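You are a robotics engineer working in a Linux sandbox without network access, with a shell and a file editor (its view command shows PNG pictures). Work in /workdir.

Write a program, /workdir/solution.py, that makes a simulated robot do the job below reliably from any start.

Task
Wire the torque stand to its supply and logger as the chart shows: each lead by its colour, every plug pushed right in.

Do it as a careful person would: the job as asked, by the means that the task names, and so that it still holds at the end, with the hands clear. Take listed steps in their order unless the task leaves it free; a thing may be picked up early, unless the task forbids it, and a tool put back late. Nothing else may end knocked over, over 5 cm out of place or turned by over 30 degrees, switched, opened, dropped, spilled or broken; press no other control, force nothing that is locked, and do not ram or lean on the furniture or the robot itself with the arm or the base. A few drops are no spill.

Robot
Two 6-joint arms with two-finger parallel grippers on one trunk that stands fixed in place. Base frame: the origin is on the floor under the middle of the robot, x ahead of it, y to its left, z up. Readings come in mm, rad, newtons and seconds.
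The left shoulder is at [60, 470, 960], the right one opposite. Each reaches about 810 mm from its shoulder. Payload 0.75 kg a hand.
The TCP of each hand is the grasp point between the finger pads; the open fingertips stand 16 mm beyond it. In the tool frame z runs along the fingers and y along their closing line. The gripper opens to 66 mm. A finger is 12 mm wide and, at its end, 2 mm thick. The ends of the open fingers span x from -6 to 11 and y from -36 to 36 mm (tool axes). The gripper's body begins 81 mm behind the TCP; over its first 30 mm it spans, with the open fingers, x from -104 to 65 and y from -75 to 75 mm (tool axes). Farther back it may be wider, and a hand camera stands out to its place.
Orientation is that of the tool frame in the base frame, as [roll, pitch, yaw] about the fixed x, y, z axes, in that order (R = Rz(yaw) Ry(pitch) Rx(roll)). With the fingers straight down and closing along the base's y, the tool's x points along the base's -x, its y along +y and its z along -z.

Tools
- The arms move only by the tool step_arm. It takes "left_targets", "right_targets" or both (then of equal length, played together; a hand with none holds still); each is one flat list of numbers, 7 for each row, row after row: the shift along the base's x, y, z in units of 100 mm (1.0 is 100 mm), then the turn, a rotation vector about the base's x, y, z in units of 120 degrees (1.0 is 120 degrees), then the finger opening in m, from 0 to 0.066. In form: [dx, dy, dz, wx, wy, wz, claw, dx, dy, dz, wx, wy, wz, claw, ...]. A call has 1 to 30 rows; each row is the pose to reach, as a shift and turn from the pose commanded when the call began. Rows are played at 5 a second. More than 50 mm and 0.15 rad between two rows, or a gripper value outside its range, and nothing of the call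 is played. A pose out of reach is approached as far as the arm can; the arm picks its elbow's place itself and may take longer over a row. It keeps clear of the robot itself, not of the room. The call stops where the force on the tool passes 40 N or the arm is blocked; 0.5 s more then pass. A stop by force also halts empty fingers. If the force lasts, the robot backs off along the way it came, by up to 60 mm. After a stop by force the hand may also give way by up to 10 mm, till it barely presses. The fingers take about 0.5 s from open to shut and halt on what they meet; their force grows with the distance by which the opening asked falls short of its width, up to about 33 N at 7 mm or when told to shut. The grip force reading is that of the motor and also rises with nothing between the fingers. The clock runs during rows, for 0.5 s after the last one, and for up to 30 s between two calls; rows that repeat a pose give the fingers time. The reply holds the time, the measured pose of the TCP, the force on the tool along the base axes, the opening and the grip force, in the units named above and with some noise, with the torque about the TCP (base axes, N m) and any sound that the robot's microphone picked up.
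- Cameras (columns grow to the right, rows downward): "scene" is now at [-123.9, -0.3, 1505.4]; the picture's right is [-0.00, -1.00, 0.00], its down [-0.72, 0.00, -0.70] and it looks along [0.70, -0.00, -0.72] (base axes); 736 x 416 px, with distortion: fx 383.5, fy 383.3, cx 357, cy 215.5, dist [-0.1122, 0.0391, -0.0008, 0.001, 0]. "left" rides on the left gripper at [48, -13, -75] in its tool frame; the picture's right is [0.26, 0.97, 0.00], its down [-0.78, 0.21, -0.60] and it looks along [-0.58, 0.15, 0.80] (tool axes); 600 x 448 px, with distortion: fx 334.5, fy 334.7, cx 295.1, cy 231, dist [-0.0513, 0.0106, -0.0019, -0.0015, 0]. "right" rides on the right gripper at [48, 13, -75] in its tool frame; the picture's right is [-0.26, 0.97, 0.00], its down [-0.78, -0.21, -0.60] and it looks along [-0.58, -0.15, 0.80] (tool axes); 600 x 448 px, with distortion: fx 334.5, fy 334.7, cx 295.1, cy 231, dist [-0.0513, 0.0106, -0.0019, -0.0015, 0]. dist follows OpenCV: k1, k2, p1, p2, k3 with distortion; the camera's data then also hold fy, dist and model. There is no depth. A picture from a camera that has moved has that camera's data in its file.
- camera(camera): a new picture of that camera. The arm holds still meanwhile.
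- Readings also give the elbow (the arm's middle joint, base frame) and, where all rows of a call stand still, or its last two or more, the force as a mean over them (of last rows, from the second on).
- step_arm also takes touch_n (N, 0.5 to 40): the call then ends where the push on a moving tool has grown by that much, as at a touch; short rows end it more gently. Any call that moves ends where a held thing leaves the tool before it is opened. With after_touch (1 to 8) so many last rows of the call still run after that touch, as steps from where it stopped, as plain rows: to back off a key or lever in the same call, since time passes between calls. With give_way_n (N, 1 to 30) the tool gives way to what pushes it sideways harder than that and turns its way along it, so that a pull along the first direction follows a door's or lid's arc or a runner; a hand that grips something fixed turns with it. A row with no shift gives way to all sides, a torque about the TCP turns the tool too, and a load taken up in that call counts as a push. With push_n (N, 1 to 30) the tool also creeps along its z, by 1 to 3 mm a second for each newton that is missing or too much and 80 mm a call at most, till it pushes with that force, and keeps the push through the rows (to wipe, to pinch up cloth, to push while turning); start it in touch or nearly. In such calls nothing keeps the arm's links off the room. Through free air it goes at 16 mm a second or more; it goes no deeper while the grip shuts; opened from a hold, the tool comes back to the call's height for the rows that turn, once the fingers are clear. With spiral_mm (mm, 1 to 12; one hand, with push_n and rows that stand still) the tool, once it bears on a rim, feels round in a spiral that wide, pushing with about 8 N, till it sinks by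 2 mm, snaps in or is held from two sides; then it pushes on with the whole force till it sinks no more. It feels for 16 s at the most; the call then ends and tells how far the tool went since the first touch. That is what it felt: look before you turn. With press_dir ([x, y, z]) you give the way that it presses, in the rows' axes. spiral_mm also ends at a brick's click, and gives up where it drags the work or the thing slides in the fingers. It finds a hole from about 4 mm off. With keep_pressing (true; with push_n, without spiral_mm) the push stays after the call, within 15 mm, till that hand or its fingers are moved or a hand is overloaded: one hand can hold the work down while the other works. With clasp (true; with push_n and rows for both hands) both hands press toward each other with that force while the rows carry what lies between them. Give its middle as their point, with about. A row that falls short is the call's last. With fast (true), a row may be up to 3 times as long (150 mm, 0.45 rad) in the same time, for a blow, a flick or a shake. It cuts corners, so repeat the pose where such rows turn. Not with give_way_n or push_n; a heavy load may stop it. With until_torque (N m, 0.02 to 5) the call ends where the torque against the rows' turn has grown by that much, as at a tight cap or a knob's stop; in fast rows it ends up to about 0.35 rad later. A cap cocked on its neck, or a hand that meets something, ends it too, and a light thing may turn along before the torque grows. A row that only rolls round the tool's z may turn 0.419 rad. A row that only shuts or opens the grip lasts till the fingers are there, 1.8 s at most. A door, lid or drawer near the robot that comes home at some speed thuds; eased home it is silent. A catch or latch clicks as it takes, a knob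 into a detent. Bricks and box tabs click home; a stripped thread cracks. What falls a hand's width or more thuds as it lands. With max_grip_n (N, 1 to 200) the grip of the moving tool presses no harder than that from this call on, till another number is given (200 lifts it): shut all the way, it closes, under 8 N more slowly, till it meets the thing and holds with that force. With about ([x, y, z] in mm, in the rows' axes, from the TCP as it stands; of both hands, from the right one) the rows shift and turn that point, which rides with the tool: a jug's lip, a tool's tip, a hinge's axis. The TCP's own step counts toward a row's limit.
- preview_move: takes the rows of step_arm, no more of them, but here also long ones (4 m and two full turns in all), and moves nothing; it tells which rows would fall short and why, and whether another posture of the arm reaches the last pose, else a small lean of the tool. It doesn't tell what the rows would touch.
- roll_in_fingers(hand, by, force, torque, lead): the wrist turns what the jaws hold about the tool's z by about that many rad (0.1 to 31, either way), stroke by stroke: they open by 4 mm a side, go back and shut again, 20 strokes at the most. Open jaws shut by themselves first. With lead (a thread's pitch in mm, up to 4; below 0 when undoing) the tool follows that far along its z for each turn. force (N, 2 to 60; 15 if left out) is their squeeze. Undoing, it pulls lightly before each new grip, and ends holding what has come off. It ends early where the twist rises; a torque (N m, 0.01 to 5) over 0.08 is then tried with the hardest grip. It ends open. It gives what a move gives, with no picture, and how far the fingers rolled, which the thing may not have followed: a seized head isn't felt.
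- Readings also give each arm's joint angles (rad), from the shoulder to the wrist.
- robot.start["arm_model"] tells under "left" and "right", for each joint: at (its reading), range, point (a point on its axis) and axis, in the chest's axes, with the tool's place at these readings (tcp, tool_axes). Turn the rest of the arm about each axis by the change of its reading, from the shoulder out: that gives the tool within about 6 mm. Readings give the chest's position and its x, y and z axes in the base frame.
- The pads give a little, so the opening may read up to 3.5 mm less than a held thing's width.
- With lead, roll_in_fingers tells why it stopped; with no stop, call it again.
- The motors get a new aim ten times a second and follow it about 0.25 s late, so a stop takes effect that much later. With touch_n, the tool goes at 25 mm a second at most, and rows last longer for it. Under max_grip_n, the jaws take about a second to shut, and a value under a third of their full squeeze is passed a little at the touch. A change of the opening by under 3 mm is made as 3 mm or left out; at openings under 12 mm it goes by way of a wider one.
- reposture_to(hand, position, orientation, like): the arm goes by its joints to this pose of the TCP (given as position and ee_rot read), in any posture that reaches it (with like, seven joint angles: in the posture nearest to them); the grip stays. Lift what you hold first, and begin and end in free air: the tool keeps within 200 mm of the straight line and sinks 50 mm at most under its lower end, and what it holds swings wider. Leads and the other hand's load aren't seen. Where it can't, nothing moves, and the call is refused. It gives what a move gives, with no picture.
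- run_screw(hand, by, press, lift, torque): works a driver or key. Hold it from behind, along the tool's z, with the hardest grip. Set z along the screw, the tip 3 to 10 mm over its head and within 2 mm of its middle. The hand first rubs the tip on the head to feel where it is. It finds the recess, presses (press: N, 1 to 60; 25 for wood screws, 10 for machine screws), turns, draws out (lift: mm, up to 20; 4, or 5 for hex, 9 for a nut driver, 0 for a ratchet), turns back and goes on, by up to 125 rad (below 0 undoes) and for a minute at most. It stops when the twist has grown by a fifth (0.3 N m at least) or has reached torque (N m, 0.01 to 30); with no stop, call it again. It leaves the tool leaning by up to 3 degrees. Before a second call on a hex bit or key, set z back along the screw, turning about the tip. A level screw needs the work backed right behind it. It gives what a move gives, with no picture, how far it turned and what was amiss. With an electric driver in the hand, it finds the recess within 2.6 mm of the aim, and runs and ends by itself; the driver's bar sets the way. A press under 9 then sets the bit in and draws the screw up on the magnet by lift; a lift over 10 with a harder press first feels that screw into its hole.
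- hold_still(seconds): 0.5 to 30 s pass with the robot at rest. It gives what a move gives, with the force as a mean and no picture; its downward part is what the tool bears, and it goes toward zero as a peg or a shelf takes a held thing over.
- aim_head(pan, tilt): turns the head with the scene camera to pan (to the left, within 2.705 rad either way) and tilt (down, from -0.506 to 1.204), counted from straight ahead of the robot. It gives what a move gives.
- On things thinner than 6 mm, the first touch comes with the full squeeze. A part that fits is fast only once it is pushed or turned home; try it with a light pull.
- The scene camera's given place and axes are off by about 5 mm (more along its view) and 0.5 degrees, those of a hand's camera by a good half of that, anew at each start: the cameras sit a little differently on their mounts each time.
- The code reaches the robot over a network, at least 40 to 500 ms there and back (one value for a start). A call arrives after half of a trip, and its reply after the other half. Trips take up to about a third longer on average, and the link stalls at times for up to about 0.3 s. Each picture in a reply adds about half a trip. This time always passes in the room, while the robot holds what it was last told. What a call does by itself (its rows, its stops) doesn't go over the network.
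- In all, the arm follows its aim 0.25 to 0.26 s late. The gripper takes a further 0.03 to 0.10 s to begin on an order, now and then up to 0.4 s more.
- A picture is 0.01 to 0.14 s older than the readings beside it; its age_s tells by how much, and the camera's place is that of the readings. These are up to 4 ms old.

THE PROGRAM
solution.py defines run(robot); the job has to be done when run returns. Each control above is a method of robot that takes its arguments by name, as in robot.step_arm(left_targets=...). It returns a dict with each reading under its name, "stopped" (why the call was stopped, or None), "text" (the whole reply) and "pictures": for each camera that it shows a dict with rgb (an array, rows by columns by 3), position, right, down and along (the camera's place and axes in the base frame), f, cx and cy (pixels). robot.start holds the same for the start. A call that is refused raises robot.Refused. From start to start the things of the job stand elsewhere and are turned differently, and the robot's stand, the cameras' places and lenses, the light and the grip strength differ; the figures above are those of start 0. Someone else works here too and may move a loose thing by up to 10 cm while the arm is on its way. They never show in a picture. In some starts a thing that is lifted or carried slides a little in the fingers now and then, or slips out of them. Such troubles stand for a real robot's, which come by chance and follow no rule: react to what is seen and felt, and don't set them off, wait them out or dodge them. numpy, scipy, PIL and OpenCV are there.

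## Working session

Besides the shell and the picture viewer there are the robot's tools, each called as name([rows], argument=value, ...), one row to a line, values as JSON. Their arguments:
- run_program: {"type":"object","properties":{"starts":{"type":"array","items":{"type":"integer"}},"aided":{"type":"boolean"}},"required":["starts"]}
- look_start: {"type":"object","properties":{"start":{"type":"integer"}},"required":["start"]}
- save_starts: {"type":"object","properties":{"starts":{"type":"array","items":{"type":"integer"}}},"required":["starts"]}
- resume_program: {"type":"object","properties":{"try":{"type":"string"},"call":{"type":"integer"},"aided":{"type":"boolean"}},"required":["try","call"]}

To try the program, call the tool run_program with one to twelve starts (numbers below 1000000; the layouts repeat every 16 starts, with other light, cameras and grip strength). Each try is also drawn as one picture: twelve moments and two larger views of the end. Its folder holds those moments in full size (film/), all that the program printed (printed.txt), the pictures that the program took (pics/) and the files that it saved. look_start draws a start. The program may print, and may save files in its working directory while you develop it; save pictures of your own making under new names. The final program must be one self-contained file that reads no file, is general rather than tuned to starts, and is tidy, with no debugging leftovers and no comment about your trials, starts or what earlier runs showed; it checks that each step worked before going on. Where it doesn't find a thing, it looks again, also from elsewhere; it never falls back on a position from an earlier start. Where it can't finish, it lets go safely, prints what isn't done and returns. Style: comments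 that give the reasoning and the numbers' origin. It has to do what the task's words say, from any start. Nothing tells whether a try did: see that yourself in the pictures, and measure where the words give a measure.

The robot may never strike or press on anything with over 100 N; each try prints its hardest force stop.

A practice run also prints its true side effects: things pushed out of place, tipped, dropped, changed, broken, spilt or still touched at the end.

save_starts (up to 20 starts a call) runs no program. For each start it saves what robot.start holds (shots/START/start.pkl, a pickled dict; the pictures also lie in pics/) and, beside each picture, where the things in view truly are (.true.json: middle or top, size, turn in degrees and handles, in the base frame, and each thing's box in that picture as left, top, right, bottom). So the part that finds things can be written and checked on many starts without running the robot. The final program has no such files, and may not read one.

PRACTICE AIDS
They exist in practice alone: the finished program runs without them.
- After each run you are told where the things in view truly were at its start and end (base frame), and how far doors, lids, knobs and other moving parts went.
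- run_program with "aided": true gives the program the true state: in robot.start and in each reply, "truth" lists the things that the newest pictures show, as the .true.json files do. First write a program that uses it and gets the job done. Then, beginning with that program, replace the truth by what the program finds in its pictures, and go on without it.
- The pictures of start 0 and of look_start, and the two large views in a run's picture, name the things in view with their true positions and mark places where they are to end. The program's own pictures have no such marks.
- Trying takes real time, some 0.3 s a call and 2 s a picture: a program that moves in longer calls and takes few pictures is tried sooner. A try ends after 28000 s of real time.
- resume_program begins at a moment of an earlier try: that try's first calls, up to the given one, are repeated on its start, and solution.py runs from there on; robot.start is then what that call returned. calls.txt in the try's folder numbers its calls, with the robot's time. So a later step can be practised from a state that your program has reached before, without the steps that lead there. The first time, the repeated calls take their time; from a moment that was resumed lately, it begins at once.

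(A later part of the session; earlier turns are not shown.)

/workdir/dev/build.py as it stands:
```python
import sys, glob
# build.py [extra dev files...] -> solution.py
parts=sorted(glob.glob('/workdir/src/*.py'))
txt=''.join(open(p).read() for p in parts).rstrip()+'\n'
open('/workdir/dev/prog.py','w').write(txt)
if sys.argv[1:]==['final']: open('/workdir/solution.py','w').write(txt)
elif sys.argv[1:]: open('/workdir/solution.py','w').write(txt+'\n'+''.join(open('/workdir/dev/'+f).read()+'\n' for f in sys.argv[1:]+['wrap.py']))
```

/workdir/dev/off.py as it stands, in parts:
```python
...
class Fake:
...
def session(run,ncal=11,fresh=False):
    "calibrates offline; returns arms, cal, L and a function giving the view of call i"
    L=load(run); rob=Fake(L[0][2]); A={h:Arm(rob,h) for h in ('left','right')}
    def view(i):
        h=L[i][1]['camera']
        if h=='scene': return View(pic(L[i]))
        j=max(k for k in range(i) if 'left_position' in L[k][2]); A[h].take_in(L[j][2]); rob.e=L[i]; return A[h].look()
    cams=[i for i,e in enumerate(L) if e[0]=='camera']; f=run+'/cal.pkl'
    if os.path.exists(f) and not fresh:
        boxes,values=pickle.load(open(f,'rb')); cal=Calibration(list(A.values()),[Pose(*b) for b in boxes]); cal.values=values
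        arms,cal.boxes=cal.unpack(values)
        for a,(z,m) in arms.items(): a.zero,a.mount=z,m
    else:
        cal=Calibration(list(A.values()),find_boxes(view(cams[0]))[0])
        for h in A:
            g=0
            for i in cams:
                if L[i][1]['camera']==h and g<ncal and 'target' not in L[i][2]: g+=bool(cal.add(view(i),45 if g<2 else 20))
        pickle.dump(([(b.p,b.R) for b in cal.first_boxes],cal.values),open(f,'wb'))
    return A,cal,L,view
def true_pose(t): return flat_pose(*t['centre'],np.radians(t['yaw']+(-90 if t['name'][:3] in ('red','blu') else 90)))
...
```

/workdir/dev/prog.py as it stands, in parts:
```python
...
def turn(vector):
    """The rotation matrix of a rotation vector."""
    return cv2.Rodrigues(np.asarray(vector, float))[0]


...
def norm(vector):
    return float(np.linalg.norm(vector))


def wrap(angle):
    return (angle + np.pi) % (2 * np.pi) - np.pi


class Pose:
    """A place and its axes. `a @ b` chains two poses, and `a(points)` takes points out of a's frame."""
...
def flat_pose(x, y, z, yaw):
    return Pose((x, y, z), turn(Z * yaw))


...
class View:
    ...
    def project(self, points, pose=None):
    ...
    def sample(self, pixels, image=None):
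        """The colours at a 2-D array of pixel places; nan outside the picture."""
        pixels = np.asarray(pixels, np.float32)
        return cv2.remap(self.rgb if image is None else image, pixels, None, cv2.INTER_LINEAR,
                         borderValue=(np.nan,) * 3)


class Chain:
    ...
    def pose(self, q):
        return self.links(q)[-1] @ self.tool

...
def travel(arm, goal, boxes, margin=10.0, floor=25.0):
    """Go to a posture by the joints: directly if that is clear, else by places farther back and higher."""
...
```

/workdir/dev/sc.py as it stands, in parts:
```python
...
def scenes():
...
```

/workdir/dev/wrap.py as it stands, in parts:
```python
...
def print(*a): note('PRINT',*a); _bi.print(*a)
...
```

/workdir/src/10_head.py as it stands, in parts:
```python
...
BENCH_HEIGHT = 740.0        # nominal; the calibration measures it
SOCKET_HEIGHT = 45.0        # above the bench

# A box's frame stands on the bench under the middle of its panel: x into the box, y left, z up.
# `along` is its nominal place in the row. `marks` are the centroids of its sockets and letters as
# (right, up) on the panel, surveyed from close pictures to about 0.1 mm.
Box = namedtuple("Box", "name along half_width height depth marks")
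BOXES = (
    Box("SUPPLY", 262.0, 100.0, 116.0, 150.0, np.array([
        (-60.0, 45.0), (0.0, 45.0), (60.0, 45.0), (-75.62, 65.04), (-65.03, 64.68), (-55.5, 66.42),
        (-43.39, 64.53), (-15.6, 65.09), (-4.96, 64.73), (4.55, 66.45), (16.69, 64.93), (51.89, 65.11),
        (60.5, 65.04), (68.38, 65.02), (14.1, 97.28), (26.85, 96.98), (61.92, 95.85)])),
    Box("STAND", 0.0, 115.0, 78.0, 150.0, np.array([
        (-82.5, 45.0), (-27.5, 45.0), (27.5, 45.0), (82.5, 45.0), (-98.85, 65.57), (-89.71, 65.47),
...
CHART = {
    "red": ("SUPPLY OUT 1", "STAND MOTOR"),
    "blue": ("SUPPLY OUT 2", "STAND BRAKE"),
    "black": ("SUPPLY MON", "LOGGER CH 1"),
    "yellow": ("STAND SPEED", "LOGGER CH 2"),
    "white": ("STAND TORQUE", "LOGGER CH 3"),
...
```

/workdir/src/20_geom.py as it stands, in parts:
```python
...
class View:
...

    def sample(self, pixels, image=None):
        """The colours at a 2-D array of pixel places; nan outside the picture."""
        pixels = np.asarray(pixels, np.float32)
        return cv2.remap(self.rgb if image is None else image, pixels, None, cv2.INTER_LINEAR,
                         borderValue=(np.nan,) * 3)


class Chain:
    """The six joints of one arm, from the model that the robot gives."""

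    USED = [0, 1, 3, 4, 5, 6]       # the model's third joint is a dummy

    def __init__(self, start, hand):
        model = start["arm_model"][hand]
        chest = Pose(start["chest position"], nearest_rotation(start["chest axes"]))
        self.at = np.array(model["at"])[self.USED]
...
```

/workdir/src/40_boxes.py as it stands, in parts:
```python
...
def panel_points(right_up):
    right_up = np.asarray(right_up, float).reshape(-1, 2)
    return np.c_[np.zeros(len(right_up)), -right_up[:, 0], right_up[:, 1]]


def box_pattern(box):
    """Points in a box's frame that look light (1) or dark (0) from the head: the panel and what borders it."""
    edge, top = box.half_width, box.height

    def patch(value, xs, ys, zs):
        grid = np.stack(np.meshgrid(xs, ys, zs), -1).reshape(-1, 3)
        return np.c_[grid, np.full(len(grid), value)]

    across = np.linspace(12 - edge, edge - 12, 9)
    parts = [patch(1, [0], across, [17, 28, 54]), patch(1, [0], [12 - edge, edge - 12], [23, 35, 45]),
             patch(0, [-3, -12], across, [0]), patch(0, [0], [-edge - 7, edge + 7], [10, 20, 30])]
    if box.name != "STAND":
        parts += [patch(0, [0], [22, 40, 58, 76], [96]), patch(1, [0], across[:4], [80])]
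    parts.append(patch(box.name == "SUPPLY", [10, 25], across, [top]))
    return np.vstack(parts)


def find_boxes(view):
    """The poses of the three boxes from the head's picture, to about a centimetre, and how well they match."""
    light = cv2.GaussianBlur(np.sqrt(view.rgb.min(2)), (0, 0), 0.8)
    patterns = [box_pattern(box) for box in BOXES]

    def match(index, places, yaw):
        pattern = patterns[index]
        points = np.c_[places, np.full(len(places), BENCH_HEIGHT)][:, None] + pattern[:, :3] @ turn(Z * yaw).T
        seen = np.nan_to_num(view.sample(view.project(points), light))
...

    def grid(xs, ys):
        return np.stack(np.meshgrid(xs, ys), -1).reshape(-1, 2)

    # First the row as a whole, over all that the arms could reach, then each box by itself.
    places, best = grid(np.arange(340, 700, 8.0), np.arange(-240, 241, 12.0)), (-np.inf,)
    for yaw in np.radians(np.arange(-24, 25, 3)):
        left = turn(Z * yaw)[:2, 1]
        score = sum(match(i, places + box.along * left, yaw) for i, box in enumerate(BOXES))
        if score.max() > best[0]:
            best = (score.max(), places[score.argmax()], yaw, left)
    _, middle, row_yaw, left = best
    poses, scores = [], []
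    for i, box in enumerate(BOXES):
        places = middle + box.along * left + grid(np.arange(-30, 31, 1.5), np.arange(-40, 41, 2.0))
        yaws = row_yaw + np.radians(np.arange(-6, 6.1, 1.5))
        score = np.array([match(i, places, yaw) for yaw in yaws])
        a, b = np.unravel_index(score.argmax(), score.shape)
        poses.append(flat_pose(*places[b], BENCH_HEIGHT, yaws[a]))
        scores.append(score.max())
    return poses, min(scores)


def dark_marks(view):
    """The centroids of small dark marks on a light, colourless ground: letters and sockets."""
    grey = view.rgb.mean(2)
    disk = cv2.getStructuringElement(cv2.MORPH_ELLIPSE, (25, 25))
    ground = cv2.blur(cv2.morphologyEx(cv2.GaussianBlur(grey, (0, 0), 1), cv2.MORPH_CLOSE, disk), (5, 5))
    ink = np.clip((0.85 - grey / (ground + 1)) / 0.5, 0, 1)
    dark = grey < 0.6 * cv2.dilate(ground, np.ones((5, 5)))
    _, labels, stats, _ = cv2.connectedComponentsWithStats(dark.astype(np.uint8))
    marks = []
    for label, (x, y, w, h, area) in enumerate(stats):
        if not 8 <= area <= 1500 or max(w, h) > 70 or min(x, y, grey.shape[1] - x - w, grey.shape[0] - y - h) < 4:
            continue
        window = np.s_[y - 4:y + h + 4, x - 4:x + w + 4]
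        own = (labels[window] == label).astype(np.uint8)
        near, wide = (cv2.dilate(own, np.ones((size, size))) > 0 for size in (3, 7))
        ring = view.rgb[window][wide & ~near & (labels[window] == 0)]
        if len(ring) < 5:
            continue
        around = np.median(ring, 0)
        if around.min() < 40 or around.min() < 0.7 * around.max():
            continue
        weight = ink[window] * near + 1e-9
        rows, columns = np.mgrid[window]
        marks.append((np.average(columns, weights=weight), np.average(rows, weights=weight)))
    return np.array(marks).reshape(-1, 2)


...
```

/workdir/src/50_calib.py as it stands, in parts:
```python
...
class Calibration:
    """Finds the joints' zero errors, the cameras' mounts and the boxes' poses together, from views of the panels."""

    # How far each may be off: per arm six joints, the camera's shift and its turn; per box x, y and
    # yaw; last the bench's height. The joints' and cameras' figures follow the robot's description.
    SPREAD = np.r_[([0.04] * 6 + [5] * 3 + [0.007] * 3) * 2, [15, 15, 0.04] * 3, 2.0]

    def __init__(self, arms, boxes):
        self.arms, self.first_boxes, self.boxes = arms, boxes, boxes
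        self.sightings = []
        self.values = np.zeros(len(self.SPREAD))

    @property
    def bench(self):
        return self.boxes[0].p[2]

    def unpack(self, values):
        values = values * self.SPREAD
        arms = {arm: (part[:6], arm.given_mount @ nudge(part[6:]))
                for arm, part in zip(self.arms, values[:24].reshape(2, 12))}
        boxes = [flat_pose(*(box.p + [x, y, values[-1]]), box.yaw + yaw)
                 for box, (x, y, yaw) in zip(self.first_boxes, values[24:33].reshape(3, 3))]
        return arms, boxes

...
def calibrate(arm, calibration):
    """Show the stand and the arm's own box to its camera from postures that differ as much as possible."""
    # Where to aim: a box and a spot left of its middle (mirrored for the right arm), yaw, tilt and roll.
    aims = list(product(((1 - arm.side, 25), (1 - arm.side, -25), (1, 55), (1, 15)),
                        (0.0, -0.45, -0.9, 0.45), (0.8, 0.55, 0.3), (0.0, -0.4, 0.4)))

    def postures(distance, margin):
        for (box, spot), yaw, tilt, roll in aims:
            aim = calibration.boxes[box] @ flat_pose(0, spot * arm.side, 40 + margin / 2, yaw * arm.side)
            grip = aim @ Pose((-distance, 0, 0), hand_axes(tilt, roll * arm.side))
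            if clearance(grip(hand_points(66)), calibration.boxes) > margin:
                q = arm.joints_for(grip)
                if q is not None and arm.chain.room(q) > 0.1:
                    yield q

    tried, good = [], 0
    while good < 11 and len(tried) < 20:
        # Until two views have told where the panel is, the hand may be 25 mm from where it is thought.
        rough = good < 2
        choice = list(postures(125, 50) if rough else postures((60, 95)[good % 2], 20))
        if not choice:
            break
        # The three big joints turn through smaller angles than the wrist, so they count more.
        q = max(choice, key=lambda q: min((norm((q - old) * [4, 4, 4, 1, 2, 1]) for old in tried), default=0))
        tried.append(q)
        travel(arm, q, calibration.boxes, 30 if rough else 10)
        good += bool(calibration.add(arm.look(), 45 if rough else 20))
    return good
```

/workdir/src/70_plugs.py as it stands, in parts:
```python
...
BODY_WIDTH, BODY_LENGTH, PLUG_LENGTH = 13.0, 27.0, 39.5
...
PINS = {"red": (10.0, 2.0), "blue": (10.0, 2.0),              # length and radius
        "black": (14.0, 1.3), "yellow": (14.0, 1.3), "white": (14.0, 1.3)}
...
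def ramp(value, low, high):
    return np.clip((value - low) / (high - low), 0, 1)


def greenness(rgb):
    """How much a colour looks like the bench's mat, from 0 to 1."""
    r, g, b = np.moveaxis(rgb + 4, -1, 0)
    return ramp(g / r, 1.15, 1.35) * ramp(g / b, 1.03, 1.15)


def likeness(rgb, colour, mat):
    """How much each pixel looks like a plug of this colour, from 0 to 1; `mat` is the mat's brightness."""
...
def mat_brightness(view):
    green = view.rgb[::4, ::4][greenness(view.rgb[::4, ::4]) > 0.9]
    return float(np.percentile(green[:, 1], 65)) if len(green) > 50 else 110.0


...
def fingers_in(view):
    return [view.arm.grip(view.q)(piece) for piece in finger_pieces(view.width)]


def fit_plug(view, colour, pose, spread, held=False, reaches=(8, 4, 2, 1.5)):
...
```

View /workdir/tmp/a.png

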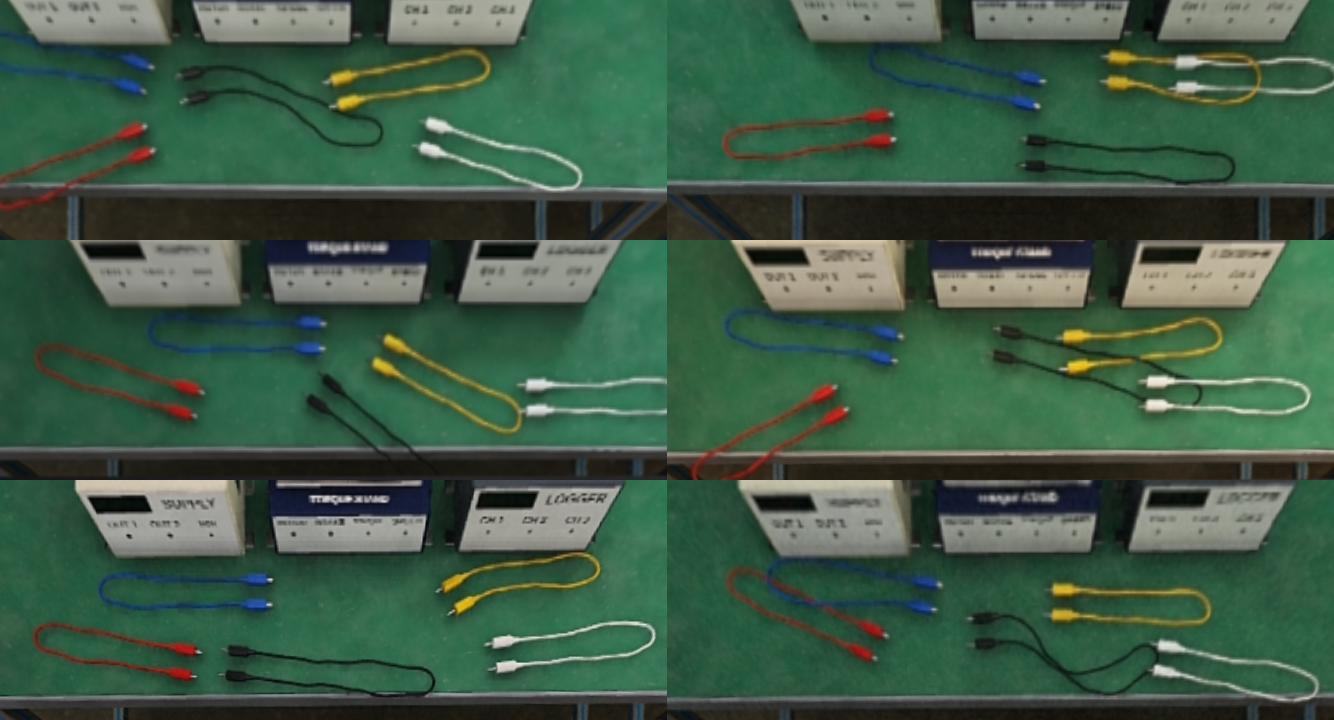

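```bash
cd /workdir && cat >> src/70_plugs.py <<'E'

# What speaks for a plug at a place, as (x, y, weight) in its frame: its colour on body, cone and cord,
# and none of it beside and ahead. Seen at a slant the body looks wider, hence the room round it.
PLUG_PATTERN = np.array(
    [(x, y, 1 / 12) for x in (-3, -10, -17, -24) for y in (-4, 0, 4)] + [(x, 0, 0.1) for x in (-33, -40, -48)]
    + [(x, side * y, -0.09) for x, y in ((-3, 12), (-13, 12), (-24, 12), (-38, 8), (-48, 8)) for side in (1, -1)]
    + [(x, y, -0.1) for x, y in ((10, 5), (10, -5), (14, 0), (21, 0), (27, 0))])

# How each colour differs from the mat in the head's pictures, in units of the mat's green.
FAR_COLOURS = {"red": (1.6, -0.6, -0.35), "blue": (0.0, 0.05, 1.4), "black": (-0.33, -0.67, -0.48),
               "yellow": (2.2, 1.35, -0.15), "white": (1.9, 1.45, 1.7)}

Sighting = namedtuple("Sighting", "pose score")


def far_likeness(view, colour):
    """The share of a colour in each pixel. From the head a cord is under two pixels wide and mixes with the mat."""
    green = np.float32(greenness(view.rgb) > 0.9)
    cover = cv2.GaussianBlur(green, (0, 0), 7) + 1e-4
    mat = cv2.GaussianBlur(view.rgb * green[..., None], (0, 0), 7) / cover[..., None] + 1
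    change, wanted = (view.rgb - mat) / mat[..., 1:2], np.array(FAR_COLOURS[colour])
    share = change @ wanted / (wanted @ wanted)
    agreement = share * norm(wanted) / (np.linalg.norm(change, axis=2) + 1e-3)
    share = np.clip(share, 0, 1.1) * ramp(agreement, 0.8, 0.93)
    return np.float32(np.where(cover > 0.15, share, np.nan))


def search_plugs(view, chance, places, height):
    """The likeliest plugs at some places on a level plane, best first. `chance` is the picture's likeness."""
    places = np.c_[places, np.full(len(places), height)]
    likely = view.sample(view.project(places)[:, None], chance)[:, 0] > 0.45
    places = places[likely][::1 + likely.sum() // 2500]
    if not len(places):
        return []
    pattern = np.c_[PLUG_PATTERN[:, :2] + [BODY_LENGTH / 2, 0], np.zeros(len(PLUG_PATTERN))]
    yaws = np.radians(np.arange(-180, 180, 6))
    scores = np.array([np.nan_to_num(view.sample(view.project(places[:, None] + pattern @ turn(Z * yaw).T), chance), nan=0.4)
                       @ PLUG_PATTERN[:, 2] for yaw in yaws])
    score, yaw, found = scores.max(0), yaws[scores.argmax(0)], []
    while len(found) < 5 and score.max() > 0.3:
        i = score.argmax()
        found.append(Sighting(flat_pose(*places[i], yaw[i]) @ Pose((BODY_LENGTH / 2, 0, 0)), float(score[i])))
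        score[np.linalg.norm(places - places[i], axis=1) < 17] = 0
    return found


def grid(xs, ys):
    return np.stack(np.meshgrid(xs, ys), -1).reshape(-1, 2)


def plugs_from_head(view, colour, row):
    """Plugs on the strip of bench between its front edge and the panels; `row` is the stand's pose in this view."""
    places = grid(np.arange(-BENCH_FRONT, -8, 2.0), np.arange(-640, 640, 2.0))
    places = row(np.c_[places, np.zeros(len(places))])[:, :2]
    return search_plugs(view, far_likeness(view, colour), places, row.p[2] + BODY_WIDTH / 2)


def plugs_from_hand(view, colour, near, radius, bench):
    """Plugs within some distance of a place, each fitted to its outline, the nearest first."""
    chance = np.float32(likeness(view.rgb, colour, mat_brightness(view)))
    # What the fingers hide is unknown. Above their ends they go on as a fan out of the picture.
    for piece in fingers_in(view):
        corners = view.project(piece)
        cv2.fillConvexPoly(chance, np.int32(cv2.convexHull(np.float32(
            np.vstack([corners, 4 * corners[4:] - 3 * corners[:4].mean(0)])))), np.nan)
    step = 1.0 + radius / 40
    places = grid(*[np.arange(-radius, radius + 1, step)] * 2)
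    places = places[np.linalg.norm(places, axis=1) <= radius] + near[:2]
    found = []
    for seen in search_plugs(view, chance, places, bench + BODY_WIDTH / 2)[:3]:
        if seen.score > 0.55:
            fit = fit_plug(view, colour, seen.pose, [4, 4, 2.5, 0.2, 0.06, 0.15], reaches=(12, 8, 4, 2, 1.5))
            if fit.share > 0.4:
                found.append(fit)
    return sorted(found, key=lambda fit: norm(body_middle(fit.pose)[:2] - near[:2]))


def body_middle(plug):
    return plug((-BODY_LENGTH / 2, 0, 0))

E
python3 - <<'E'
import re
def sub(f,a,b):
    s=open(f).read(); assert a in s,(f,a); open(f,'w').write(s.replace(a,b))
sub('src/10_head.py','SOCKET_HEIGHT = 45.0        # above the bench','BENCH_FRONT = 215.0         # from its front edge to the panels\nSOCKET_HEIGHT = 42.0        # above the bench')
s=open('src/10_head.py').read()
s=re.sub(r'\((-?\d+\.\d+), (\d+\.\d+)\)',lambda m:'(%s, %s)'%(m[1],round(float(m[2])-45,2)),s)
s=s.replace('262.0, 100.0, 116.0','(-3.0, 261.0), 100.0, 113.0').replace('-(-3.0, 261.0)','(-3.0, -261.0)').replace('0.0, 115.0, 78.0','(0.0, 0.0), 115.0, 75.0').replace('name along','name place').replace('`along` is','`place` is').replace('(right, up) on the panel','(right, up from the sockets)')
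open('src/10_head.py','w').write(s)
f='src/40_boxes.py'
sub(f,'-right_up[:, 0], right_up[:, 1]]','-right_up[:, 0], right_up[:, 1] + SOCKET_HEIGHT]')
sub(f,'[17, 28, 54]','[14, 25, 51]'); sub(f,'[23, 35, 45]','[20, 32, 42]'); sub(f,'[96]','[93]'); sub(f,'[80]','[77]')
s=open(f).read(); a=s.index('def find_boxes'); b=s.index('def dark_marks')
open(f,'w').write(s[:a]+'''def grid(xs, ys):
    return np.stack(np.meshgrid(xs, ys), -1).reshape(-1, 2)


def find_row(view):
    """The pose of the row of boxes (that of the stand) from the head's picture, to about a centimetre, or None."""
    light = cv2.GaussianBlur(np.sqrt(view.rgb.min(2)), (0, 0), 0.8)
    patterns = [box_pattern(box) + [*box.place, 0, 0] for box in BOXES]

    def match(pattern, places, yaw):
        points = np.c_[places, np.full(len(places), BENCH_HEIGHT)][:, None] + pattern[:, :3] @ turn(Z * yaw).T
        seen = np.nan_to_num(view.sample(view.project(points), light))
        seen -= seen.mean(1, keepdims=True)
        wanted = pattern[:, 3] - pattern[:, 3].mean()
        return seen @ wanted / (norm(wanted) * np.sqrt((seen ** 2).sum(1) + len(wanted)))

    # First coarsely over all that the arms could reach, then finely round the best place.
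    place, yaw = np.array([520.0, 0.0]), 0.0
    for places, yaws in ((grid(np.arange(-180, 181, 8), np.arange(-240, 241, 12)), np.arange(-0.4, 0.41, 0.025)),
                         (grid(np.arange(-12, 13, 1), np.arange(-16, 17, 1)), np.arange(-0.03, 0.031, 0.005))):
        score = np.array([np.mean([match(pattern, place + places, yaw + more) for pattern in patterns], 0)
                          for more in yaws])
        a, b = np.unravel_index(score.argmax(), score.shape)
        place, yaw = place + places[b], yaw + yaws[a]
    return flat_pose(*place, BENCH_HEIGHT, yaw) if score.max() > 0.6 else None


'''+s[b:])
sub('src/70_plugs.py','''def grid(xs, ys):
    return np.stack(np.meshgrid(xs, ys), -1).reshape(-1, 2)


''','')
f='src/50_calib.py'
sub(f,'''per arm six joints, the camera's shift and its turn; per box x, y and
    # yaw; last the bench's height. The joints' and cameras' figures follow the robot's description.
    SPREAD = np.r_[([0.04] * 6 + [5] * 3 + [0.007] * 3) * 2, [15, 15, 0.04] * 3, 2.0]

    def __init__(self, arms, boxes):
        self.arms, self.first_boxes, self.boxes = arms, boxes, boxes
        self.sightings = []
        self.values = np.zeros(len(self.SPREAD))
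''','''per arm six joints, the camera's shift and its turn, after the robot's
    # description; the row's x, y, z and yaw from the head's view; and each box's x, y and yaw in the row.
    SPREAD = np.r_[([0.04] * 6 + [5] * 3 + [0.007] * 3) * 2, [12, 12, 1.5, 0.02], [2, 2, 0.005] * 3]

    def __init__(self, arms, row):
        self.arms, self.first_row = arms, row
        self.sightings = []
        self.values = np.zeros(len(self.SPREAD))
        self.boxes = self.unpack(self.values)[1]
''')
sub(f,'''        boxes = [flat_pose(*(box.p + [x, y, values[-1]]), box.yaw + yaw)
                 for box, (x, y, yaw) in zip(self.first_boxes, values[24:33].reshape(3, 3))]
''','''        row = self.first_row @ flat_pose(*values[24:28])
        boxes = [row @ flat_pose(box.place[0] + x, box.place[1] + y, 0, yaw)
                 for box, (x, y, yaw) in zip(BOXES, values[28:].reshape(3, 3))]
''')
sub(f,'''        tried.append(q)
        travel(arm, q, calibration.boxes, 30 if rough else 10)
''','''        tried.append(q)
        try:
            travel(arm, q, calibration.boxes, 30 if rough else 10)
        except Trouble:
            continue
''')
sub('dev/off.py',"[Pose(*b) for b in boxes]","Pose(*boxes)"); sub('dev/off.py',"find_boxes(view(cams[0]))[0]","find_row(view(cams[0]))"); sub('dev/off.py',"[(b.p,b.R) for b in cal.first_boxes]","(cal.first_row.p,cal.first_row.R)")
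E
rm runs/*/cal.pkl; sed -n 24,42p src/10_head.py; python3 dev/build.py; cat > dev/t11.py <<'E'
from sc import *
import time
for s,v,T in scenes():
    row=find_row(v); out=[]; D=[]; t0=time.time()
    for c in CHART:
        S=plugs_from_head(v,c,row); P=[true_pose(t)@Pose((19.75-PINS[c][0]/2,0,0)) for t in T if t['name'].startswith(c)]
        for k in S[:2]:
            p=min(P,key=lambda p:norm(p.p-k.pose.p)); D.append(np.r_[(body_middle(k.pose)-body_middle(p))[:2],np.degrees(wrap(k.pose.yaw-p.yaw))])
        out.append(c[:3]+' '+' '.join('%.2f'%k.score for k in S[:3]))
    D=np.array(D); m=np.median(D,0); print(s,row.p[:2],'%.1f'%np.degrees(row.yaw),'off',m[:2].round(),'worst',np.abs(D-m).max(0).round(),' | '.join(out),'%.1fs'%(time.time()-t0))
E
python3 dev/t11.py
```

```text
# (right, up from the sockets), surveyed from close pictures to about 0.1 mm.
Box = namedtuple("Box", "name place half_width height depth marks")
BOXES = (
    Box("SUPPLY", (-3.0, 261.0), 100.0, 113.0, 150.0, np.array([
        (-60.0, 0.0), (0.0, 0.0), (60.0, 0.0), (-75.62, 20.04), (-65.03, 19.68), (-55.5, 21.42),
        (-43.39, 19.53), (-15.6, 20.09), (-4.96, 19.73), (4.55, 21.45), (16.69, 19.93), (51.89, 20.11),
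        (60.5, 20.04), (68.38, 20.02), (14.1, 52.28), (26.85, 51.98), (61.92, 50.85)])),
    Box("STAND", (0.0, 0.0), 115.0, 75.0, 150.0, np.array([
        (-82.5, 0.0), (-27.5, 0.0), (27.5, 0.0), (82.5, 0.0), (-98.85, 20.57), (-89.71, 20.47),
        (-81.76, 21.6), (-74.1, 20.47), (-65.74, 20.79), (-44.54, 20.44), (-35.91, 20.78), (-27.26, 20.13),
        (-19.27, 20.44), (-11.11, 20.44), (7.96, 22.42), (15.25, 21.41), (23.04, 21.7), (31.57, 20.68),
        (39.39, 21.08), (46.35, 21.38), (65.62, 20.39), (73.38, 21.25), (81.34, 20.44), (89.62, 20.43),
        (98.72, 20.44)])),
    Box("LOGGER", (-3.0, -261.0), 100.0, 113.0, 150.0, np.array([
        (-60.0, 0.0), (0.0, 0.0), (60.0, 0.0), (-60.82, 20.1), (-47.36, 19.62), (-12.01, 20.14),
        (-0.8, 20.12), (12.65, 19.95), (48.01, 20.12), (59.24, 20.12), (73.15, 20.03), (7.75, 50.85),
        (22.36, 52.36), (36.37, 52.19), (50.69, 52.17), (63.56, 52.34), (76.93, 52.81)])),
)
Traceback (most recent call last):
  File "/workdir/dev/t11.py", line 6, in <module>
    S=plugs_from_head(v,c,row); P=[true_pose(t)@Pose((19.75-PINS[c][0]/2,0,0)) for t in T if t['name'].startswith(c)]
  File "/workdir/dev/prog.py", line 894, in plugs_from_head
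    return search_plugs(view, far_likeness(view, colour), places, row.p[2] + BODY_WIDTH / 2)
  File "/workdir/dev/prog.py", line 874, in search_plugs
    likely = view.sample(view.project(places)[:, None], chance)[:, 0] > 0.45
             ~~~~~~~~~~~^^^^^^^^^^^^^^^^^^^^^^^^^^^^^^^^^^^^^^^
  File "/workdir/dev/prog.py", line 162, in sample
    return cv2.remap(self.rgb if image is None else image, pixels, None, cv2.INTER_LINEAR,
           ~~~~~~~~~^^^^^^^^^^^^^^^^^^^^^^^^^^^^^^^^^^^^^^^^^^^^^^^^^^^^^^^^^^^^^^^^^^^^^^
cv2.error: OpenCV(4.12.0) /io/opencv/modules/imgproc/src/imgwarp.cpp:1713: error: (-215:Assertion failed) dst.cols < SHRT_MAX && dst.rows < SHRT_MAX && src.cols < SHRT_MAX && src.rows < SHRT_MAX in function 'remap'
```

```bash
cd /workdir && cat > dev/ed.py <<'E'
def sub(f,a,b):
    f='/workdir/'+f; s=open(f).read(); assert a in s,(f,a); open(f,'w').write(s.replace(a,b))
def between(f,a,b,new):
    f='/workdir/'+f; s=open(f).read(); i=s.index(a); j=s.index(b,i) if b else len(s); open(f,'w').write(s[:i]+new+s[j:])
E
cd dev && python3 - <<'E'
from ed import *
between('src/20_geom.py','    def sample(self','class Chain','''    def sample(self, pixels, image=None):
        """The values of the picture, or of an image like it, at places between the pixels; nan outside it."""
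        image = self.rgb if image is None else image
        flat = np.float32(pixels).reshape(1, -1, 2)
        parts = [cv2.remap(image, part, None, cv2.INTER_LINEAR, borderValue=(np.nan,) * 3)
                 for part in np.array_split(flat, flat.shape[1] // 30000 + 1, axis=1)]     # OpenCV's size limit
        return np.concatenate(parts, axis=1).reshape(np.shape(pixels)[:-1] + image.shape[2:])


''')
sub('src/70_plugs.py','view.sample(view.project(places)[:, None], chance)[:, 0]','view.sample(view.project(places), chance)')
E
cd ..; python3 dev/build.py; python3 dev/t11.py
```

```text
0 [534.  49.] 0.3 off [6. 2.] worst [27. 92. 60.] red 1.01 0.93 0.67 | blu 0.96 0.95 0.64 | bla 0.90 0.81 0.81 | yel 1.23 1.09 0.79 | whi 1.15 1.06 0.76 0.4s
1 [478.  -1.] 0.9 off [ 1. -0.] worst [4. 4. 5.] red 1.15 1.06 0.75 | blu 1.14 0.94 0.80 | bla 1.08 1.03 0.76 | yel 1.37 1.28 0.89 | whi 1.11 1.01 0.71 0.5s
2 [520. 103.] 0.0 off [-7.  4.] worst [ 29. 243. 155.] red 0.92 0.86 0.59 | blu 1.00 0.85 0.81 | bla 0.64 0.58 0.57 | yel 1.10 1.05 0.74 | whi 1.07 0.97 0.70 0.4s
3 [489. -48.] 0.6 off [10.  2.] worst [3. 3. 5.] red 1.00 0.98 0.68 | blu 0.99 0.90 0.67 | bla 1.16 1.11 0.70 | yel 1.27 1.25 0.87 | whi 1.26 1.06 0.80 0.5s
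4 [483.  48.] 0.9 off [ 4. -4.] worst [125. 516. 167.] red 1.06 0.98 0.68 | blu 1.23 1.00 0.71 | bla 0.72 0.68 0.68 | yel 1.27 1.26 0.95 | whi 1.27 1.26 0.94 0.4s
5 [523. -51.] 0.0 off [-3.  0.] worst [3. 4. 4.] red 0.93 0.86 0.61 | blu 0.85 0.83 0.57 | bla 1.01 0.96 0.67 | yel 1.21 1.01 0.82 | whi 1.20 1.11 0.87 0.5s
6 [523.  -5.] 0.9 off [-3. -5.] worst [ 37. 280. 172.] red 1.02 0.96 0.67 | blu 0.89 0.88 0.62 | bla 0.98 0.86 0.77 | yel 1.13 1.10 0.72 | whi 1.18 1.16 0.85 0.4s
7 [427.  50.] 1.1 off [-0. -2.] worst [5. 7. 4.] red 0.97 0.88 0.66 | blu 0.82 0.77 0.64 | bla 1.09 0.93 0.66 | yel 0.91 0.83 0.66 | whi 0.78 0.77 0.52 0.5s
8 [518.   5.] 1.1 off [-7.  4.] worst [ 18. 120. 122.] red 0.90 0.84 0.58 | blu 0.92 0.91 0.63 | bla 0.93 0.86 0.76 | yel 1.04 0.92 0.68 | whi 0.89 0.83 0.55 0.4s
9 [481.  97.] 0.6 off [ 3. -0.] worst [4. 4. 5.] red 0.97 0.86 0.66 | blu 1.13 0.81 0.76 | bla 0.94 0.92 0.72 | yel 1.06 0.83 0.76 | whi 0.90 0.81 0.60 0.4s
10 [489.  -1.] 0.6 off [11.  0.] worst [2. 3. 3.] red 0.99 0.92 0.69 | blu 1.07 0.85 0.68 | bla 1.08 1.00 0.77 | yel 1.04 0.90 0.67 | whi 0.96 0.95 0.71 0.4s
11 [414.   8.] 0.0 off [-11.   9.] worst [ 81. 799.  84.] red 1.22 1.15 0.75 | blu 1.25 1.24 0.97 | bla 0.80 0.70 0.64 | yel 1.33 1.27 0.88 | whi 1.37 1.36 0.92 0.6s
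12 [483.   4.] 0.9 off [6. 4.] worst [7. 7. 6.] red 0.95 0.90 0.69 | blu 0.84 0.65 0.61 | bla 0.86 0.67 0.65 | yel 1.10 1.08 0.74 | whi 1.17 0.98 0.83 0.4s
13 [543. -40.] 0.6 off [16. 10.] worst [2. 5. 7.] red 0.94 0.82 0.64 | blu 0.89 0.80 0.62 | bla 0.89 0.87 0.65 | yel 1.01 0.91 0.67 | whi 1.03 0.98 0.75 0.4s
14 [474.  -4.] 0.9 off [-2. -5.] worst [4. 3. 5.] red 1.18 1.07 0.74 | blu 1.08 0.98 0.71 | bla 1.13 1.05 0.86 | yel 1.11 1.08 0.79 | whi 1.24 1.09 0.78 0.4s
15 [475.  -7.] 1.1 off [-3. -6.] worst [2. 4. 4.] red 0.98 0.95 0.66 | blu 0.76 0.62 0.55 | bla 0.95 0.93 0.85 | yel 1.21 1.04 0.79 | whi 1.34 1.23 0.86 0.4s
```

```bash
cd /workdir; ls; wc -l src/* dev/*.py; cat src/10_head.py src/20_geom.py
```

```text
dev
pics
runs
shots
solution.py
src
start0
tmp
    61 src/10_head.py
   179 src/20_geom.py
   134 src/30_arm.py
   114 src/40_boxes.py
   101 src/50_calib.py
    65 src/60_clear.py
   267 src/70_plugs.py
    14 src/80_plan.py
    45 dev/b1.py
    83 dev/b2.py
    26 dev/b3.py
    37 dev/b4.py
    46 dev/base.py
     7 dev/build.py
    18 dev/cam.py
    18 dev/e1.py
     9 dev/e2.py
    30 dev/e3.py
    31 dev/e4.py
    30 dev/e5.py
    21 dev/e6.py
    18 dev/e7.py
    29 dev/e8.py
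     4 dev/ed.py
    32 dev/f1.py
    19 dev/k1.py
    15 dev/k2.py
    32 dev/kin.py
     9 dev/lg.py
    15 dev/mont.py
    36 dev/off.py
   934 dev/prog.py
    22 dev/replay.py
    27 dev/sc.py
    31 dev/sil.py
    10 dev/t1.py
    15 dev/t10.py
    10 dev/t11.py
    18 dev/t2.py
    13 dev/t3.py
    14 dev/t4.py
    13 dev/t5.py
    14 dev/t6.py
    11 dev/t7.py
     6 dev/t8.py
    23 dev/t9.py
    25 dev/wrap.py
    30 dev/x1.py
    18 dev/x2.py
  2779 total
"""Wire the torque stand to its supply and logger.

The arms' readings are degrees off, and a socket is less than a millimetre wider than its pin. So the
program first calibrates both arms on the lettering of the three panels, and then steers every grasp
and every insertion by what the hand's camera sees. Lengths are in mm, angles in rad, forces in N.
"""
from collections import namedtuple
from itertools import product

import cv2
import numpy as np
from scipy.optimize import least_squares
from scipy.spatial import cKDTree
from scipy.spatial.transform import Rotation

# ---------------------------------------------------------------- the things of the job

BENCH_HEIGHT = 740.0        # nominal; the calibration measures it
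BENCH_FRONT = 215.0         # from its front edge to the panels
SOCKET_HEIGHT = 42.0        # above the bench

# A box's frame stands on the bench under the middle of its panel: x into the box, y left, z up.
# `place` is its nominal place in the row. `marks` are the centroids of its sockets and letters as
# (right, up from the sockets), surveyed from close pictures to about 0.1 mm.
Box = namedtuple("Box", "name place half_width height depth marks")
BOXES = (
    Box("SUPPLY", (-3.0, 261.0), 100.0, 113.0, 150.0, np.array([
        (-60.0, 0.0), (0.0, 0.0), (60.0, 0.0), (-75.62, 20.04), (-65.03, 19.68), (-55.5, 21.42),
        (-43.39, 19.53), (-15.6, 20.09), (-4.96, 19.73), (4.55, 21.45), (16.69, 19.93), (51.89, 20.11),
        (60.5, 20.04), (68.38, 20.02), (14.1, 52.28), (26.85, 51.98), (61.92, 50.85)])),
    Box("STAND", (0.0, 0.0), 115.0, 75.0, 150.0, np.array([
        (-82.5, 0.0), (-27.5, 0.0), (27.5, 0.0), (82.5, 0.0), (-98.85, 20.57), (-89.71, 20.47),
        (-81.76, 21.6), (-74.1, 20.47), (-65.74, 20.79), (-44.54, 20.44), (-35.91, 20.78), (-27.26, 20.13),
        (-19.27, 20.44), (-11.11, 20.44), (7.96, 22.42), (15.25, 21.41), (23.04, 21.7), (31.57, 20.68),
        (39.39, 21.08), (46.35, 21.38), (65.62, 20.39), (73.38, 21.25), (81.34, 20.44), (89.62, 20.43),
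        (98.72, 20.44)])),
    Box("LOGGER", (-3.0, -261.0), 100.0, 113.0, 150.0, np.array([
        (-60.0, 0.0), (0.0, 0.0), (60.0, 0.0), (-60.82, 20.1), (-47.36, 19.62), (-12.01, 20.14),
        (-0.8, 20.12), (12.65, 19.95), (48.01, 20.12), (59.24, 20.12), (73.15, 20.03), (7.75, 50.85),
        (22.36, 52.36), (36.37, 52.19), (50.69, 52.17), (63.56, 52.34), (76.93, 52.81)])),
)

# Each socket as its box and its number among that box's marks.
SOCKETS = {
    "SUPPLY OUT 1": (0, 0), "SUPPLY OUT 2": (0, 1), "SUPPLY MON": (0, 2),
    "STAND MOTOR": (1, 0), "STAND BRAKE": (1, 1), "STAND TORQUE": (1, 2), "STAND SPEED": (1, 3),
    "LOGGER CH 1": (2, 0), "LOGGER CH 2": (2, 1), "LOGGER CH 3": (2, 2),
}

CHART = {
    "red": ("SUPPLY OUT 1", "STAND MOTOR"),
    "blue": ("SUPPLY OUT 2", "STAND BRAKE"),
    "black": ("SUPPLY MON", "LOGGER CH 1"),
    "yellow": ("STAND SPEED", "LOGGER CH 2"),
    "white": ("STAND TORQUE", "LOGGER CH 3"),
}


class Trouble(Exception):
    """A step did not work out; the job goes on from a fresh look."""


# ---------------------------------------------------------------- geometry

X, Y, Z = np.eye(3)


def turn(vector):
    """The rotation matrix of a rotation vector."""
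    return cv2.Rodrigues(np.asarray(vector, float))[0]


def turn_vector(matrix):
    return Rotation.from_matrix(matrix).as_rotvec()


def nearest_rotation(columns):
    u, _, v = np.linalg.svd(np.array(columns, float).T)
    return u @ v


def norm(vector):
    return float(np.linalg.norm(vector))


def wrap(angle):
    return (angle + np.pi) % (2 * np.pi) - np.pi


class Pose:
    """A place and its axes. `a @ b` chains two poses, and `a(points)` takes points out of a's frame."""

    def __init__(self, p=(0, 0, 0), R=np.eye(3)):
        self.p, self.R = np.array(p, float), R

    def __matmul__(self, other):
        return Pose(self(other.p), self.R @ other.R)

    def __call__(self, points):
        return np.asarray(points, float) @ self.R.T + self.p

    def inverse(self):
        return Pose(-self.p @ self.R, self.R.T)

    def shifted(self, by):
        return Pose(self.p + by, self.R)

    @property
    def yaw(self):
        return float(np.arctan2(self.R[1, 0], self.R[0, 0]))


def nudge(six):
    """A small pose from three shifts and a rotation vector."""
    return Pose(six[:3], turn(six[3:]))


def flat_pose(x, y, z, yaw):
    return Pose((x, y, z), turn(Z * yaw))


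def hand_axes(tilt, roll=0.0):
    """Fingers down and tilted forward to +x, the camera behind them; then rolled about x."""
    return turn(X * roll) @ turn(-Y * tilt) @ np.diag([-1.0, 1.0, -1.0])


def robust_fit(residuals, start, scale):
    return least_squares(residuals, start, loss="cauchy", f_scale=scale, max_nfev=25).x


class View:
    """A picture with its lens and the pose of its camera (x right, y down, z along the view)."""

    def __init__(self, picture):
        self.rgb = np.asarray(picture["rgb"], np.float32)
        self.pose = Pose(picture["position"], nearest_rotation([picture[k] for k in ("right", "down", "along")]))
        self.focal = np.array([picture["f"], picture.get("fy", picture["f"])], float)
        self.centre = np.array([picture["cx"], picture["cy"]], float)
        self.dist = np.array(picture.get("dist", np.zeros(5)), float)

    def project(self, points, pose=None):
        pose = pose or self.pose
        local = (np.asarray(points, float) - pose.p) @ pose.R
        # Far outside the picture the lens polynomial means nothing, so points there are held at bay.
        x, y = (np.clip(local[..., i] / np.maximum(local[..., 2], 1.0), -2.0, 2.0) for i in (0, 1))
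        k1, k2, p1, p2, k3 = self.dist
        r2 = x * x + y * y
        near = np.minimum(r2, 2.5)
        gain = 1 + near * (k1 + near * (k2 + near * k3))
        return np.stack([x * gain + 2 * p1 * x * y + p2 * (r2 + 2 * x * x),
                         y * gain + 2 * p2 * x * y + p1 * (r2 + 2 * y * y)], -1) * self.focal + self.centre

    def rays(self, pixels):
        matrix = np.array([[self.focal[0], 0, self.centre[0]], [0, self.focal[1], self.centre[1]], [0, 0, 1]])
        flat = cv2.undistortPointsIter(np.asarray(pixels, float).reshape(-1, 1, 2), matrix, self.dist,
                                       None, None, (cv2.TERM_CRITERIA_COUNT, 20, 0)).reshape(-1, 2)
        return np.c_[flat, np.ones(len(flat))] @ self.pose.R.T

    def sample(self, pixels, image=None):
        """The values of the picture, or of an image like it, at places between the pixels; nan outside it."""
        image = self.rgb if image is None else image
        flat = np.float32(pixels).reshape(1, -1, 2)
        parts = [cv2.remap(image, part, None, cv2.INTER_LINEAR, borderValue=(np.nan,) * 3)
                 for part in np.array_split(flat, flat.shape[1] // 30000 + 1, axis=1)]     # OpenCV's size limit
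        return np.concatenate(parts, axis=1).reshape(np.shape(pixels)[:-1] + image.shape[2:])


class Chain:
    """The six joints of one arm, from the model that the robot gives."""

    USED = [0, 1, 3, 4, 5, 6]       # the model's third joint is a dummy

    def __init__(self, start, hand):
        model = start["arm_model"][hand]
        chest = Pose(start["chest position"], nearest_rotation(start["chest axes"]))
        self.at = np.array(model["at"])[self.USED]
        self.range = np.array(model["range"])[self.USED]
        self.points = chest(np.array(model["point"])[self.USED])
        axes = np.array(model["axis"])[self.USED] @ chest.R.T
        self.axes = axes / np.linalg.norm(axes, axis=1, keepdims=True)
        self.tool = chest @ Pose(model["tcp"], nearest_rotation(model["tool_axes"]))

    def links(self, q):
        """How each link has moved from the model's posture."""
        moved, out = Pose(), []
        for axis, point, angle in zip(self.axes, self.points, q - self.at):
            R = turn(axis * angle)
            moved = moved @ Pose(point - R @ point, R)
            out.append(moved)
        return out

    def pose(self, q):
        return self.links(q)[-1] @ self.tool

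    def jacobian(self, q):
        """The tool's pose and how it shifts and turns with each joint."""
        links = self.links(q)
        tool = links[-1] @ self.tool
        axes = np.array([link.R @ axis for link, axis in zip(links, self.axes)])
        points = np.array([link(point) for link, point in zip(links, self.points)])
        return tool, np.vstack([np.cross(axes, tool.p - points).T, axes.T])

    def solve(self, goal, q):
        """The joints nearest to q that give the pose, or None."""
        weight = np.array([1, 1, 1, 200, 200, 200.0])       # a turn counts as at the hand's length
        for _ in range(40):
            tool, J = self.jacobian(q)
            error = weight * np.r_[goal.p - tool.p, turn_vector(goal.R @ tool.R.T)]
            if norm(error) < 0.02:
                return q
            J = weight[:, None] * J
            step = np.linalg.solve(J.T @ J + 0.05 * np.eye(6), J.T @ error)
            q = q + step * min(1.0, 0.4 / np.abs(step).max())
        return None

    def posture(self, goal):
        """The joints for a pose with the elbow up and the wrist bent downward, or None.

        All work is done in this one family of postures, so no move has to cross the straight wrist.
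        """
        wrist = goal.p - goal.R[:, 2] * norm(self.tool.p - self.points[4])
        reach = wrist - self.points[1]
        if norm(reach) > norm(self.points[2] - self.points[1]) + norm(self.points[4] - self.points[2]) - 8:
            return None
        q = np.array([0, 0.4, 1.8, 0, 0.8, 0])
        ahead = self.links(q)[3](self.points[4]) - self.points[1]
        q[0] = self.axes[0, 2] * wrap(np.arctan2(reach[1], reach[0]) - np.arctan2(ahead[1], ahead[0]))
        q[5] = q[0]
        q = self.solve(goal, q)
        if q is None:
            return None
        if q[4] < 0:
            q = q * [1, 1, 1, 1, -1, 1] + [0, 0, 0, np.pi, 0, np.pi]
        return self.solve(goal, wrap(q))

    def room(self, q):
        """How far a posture is inside the joints' ranges and from a straight wrist or elbow."""
        return float(np.min(np.r_[q - self.range[:, 0] - 0.1, self.range[:, 1] - q - 0.1,
                                  q[2] - 0.45, 2.5 - abs(q[3]), q[4] - 0.12]))
```

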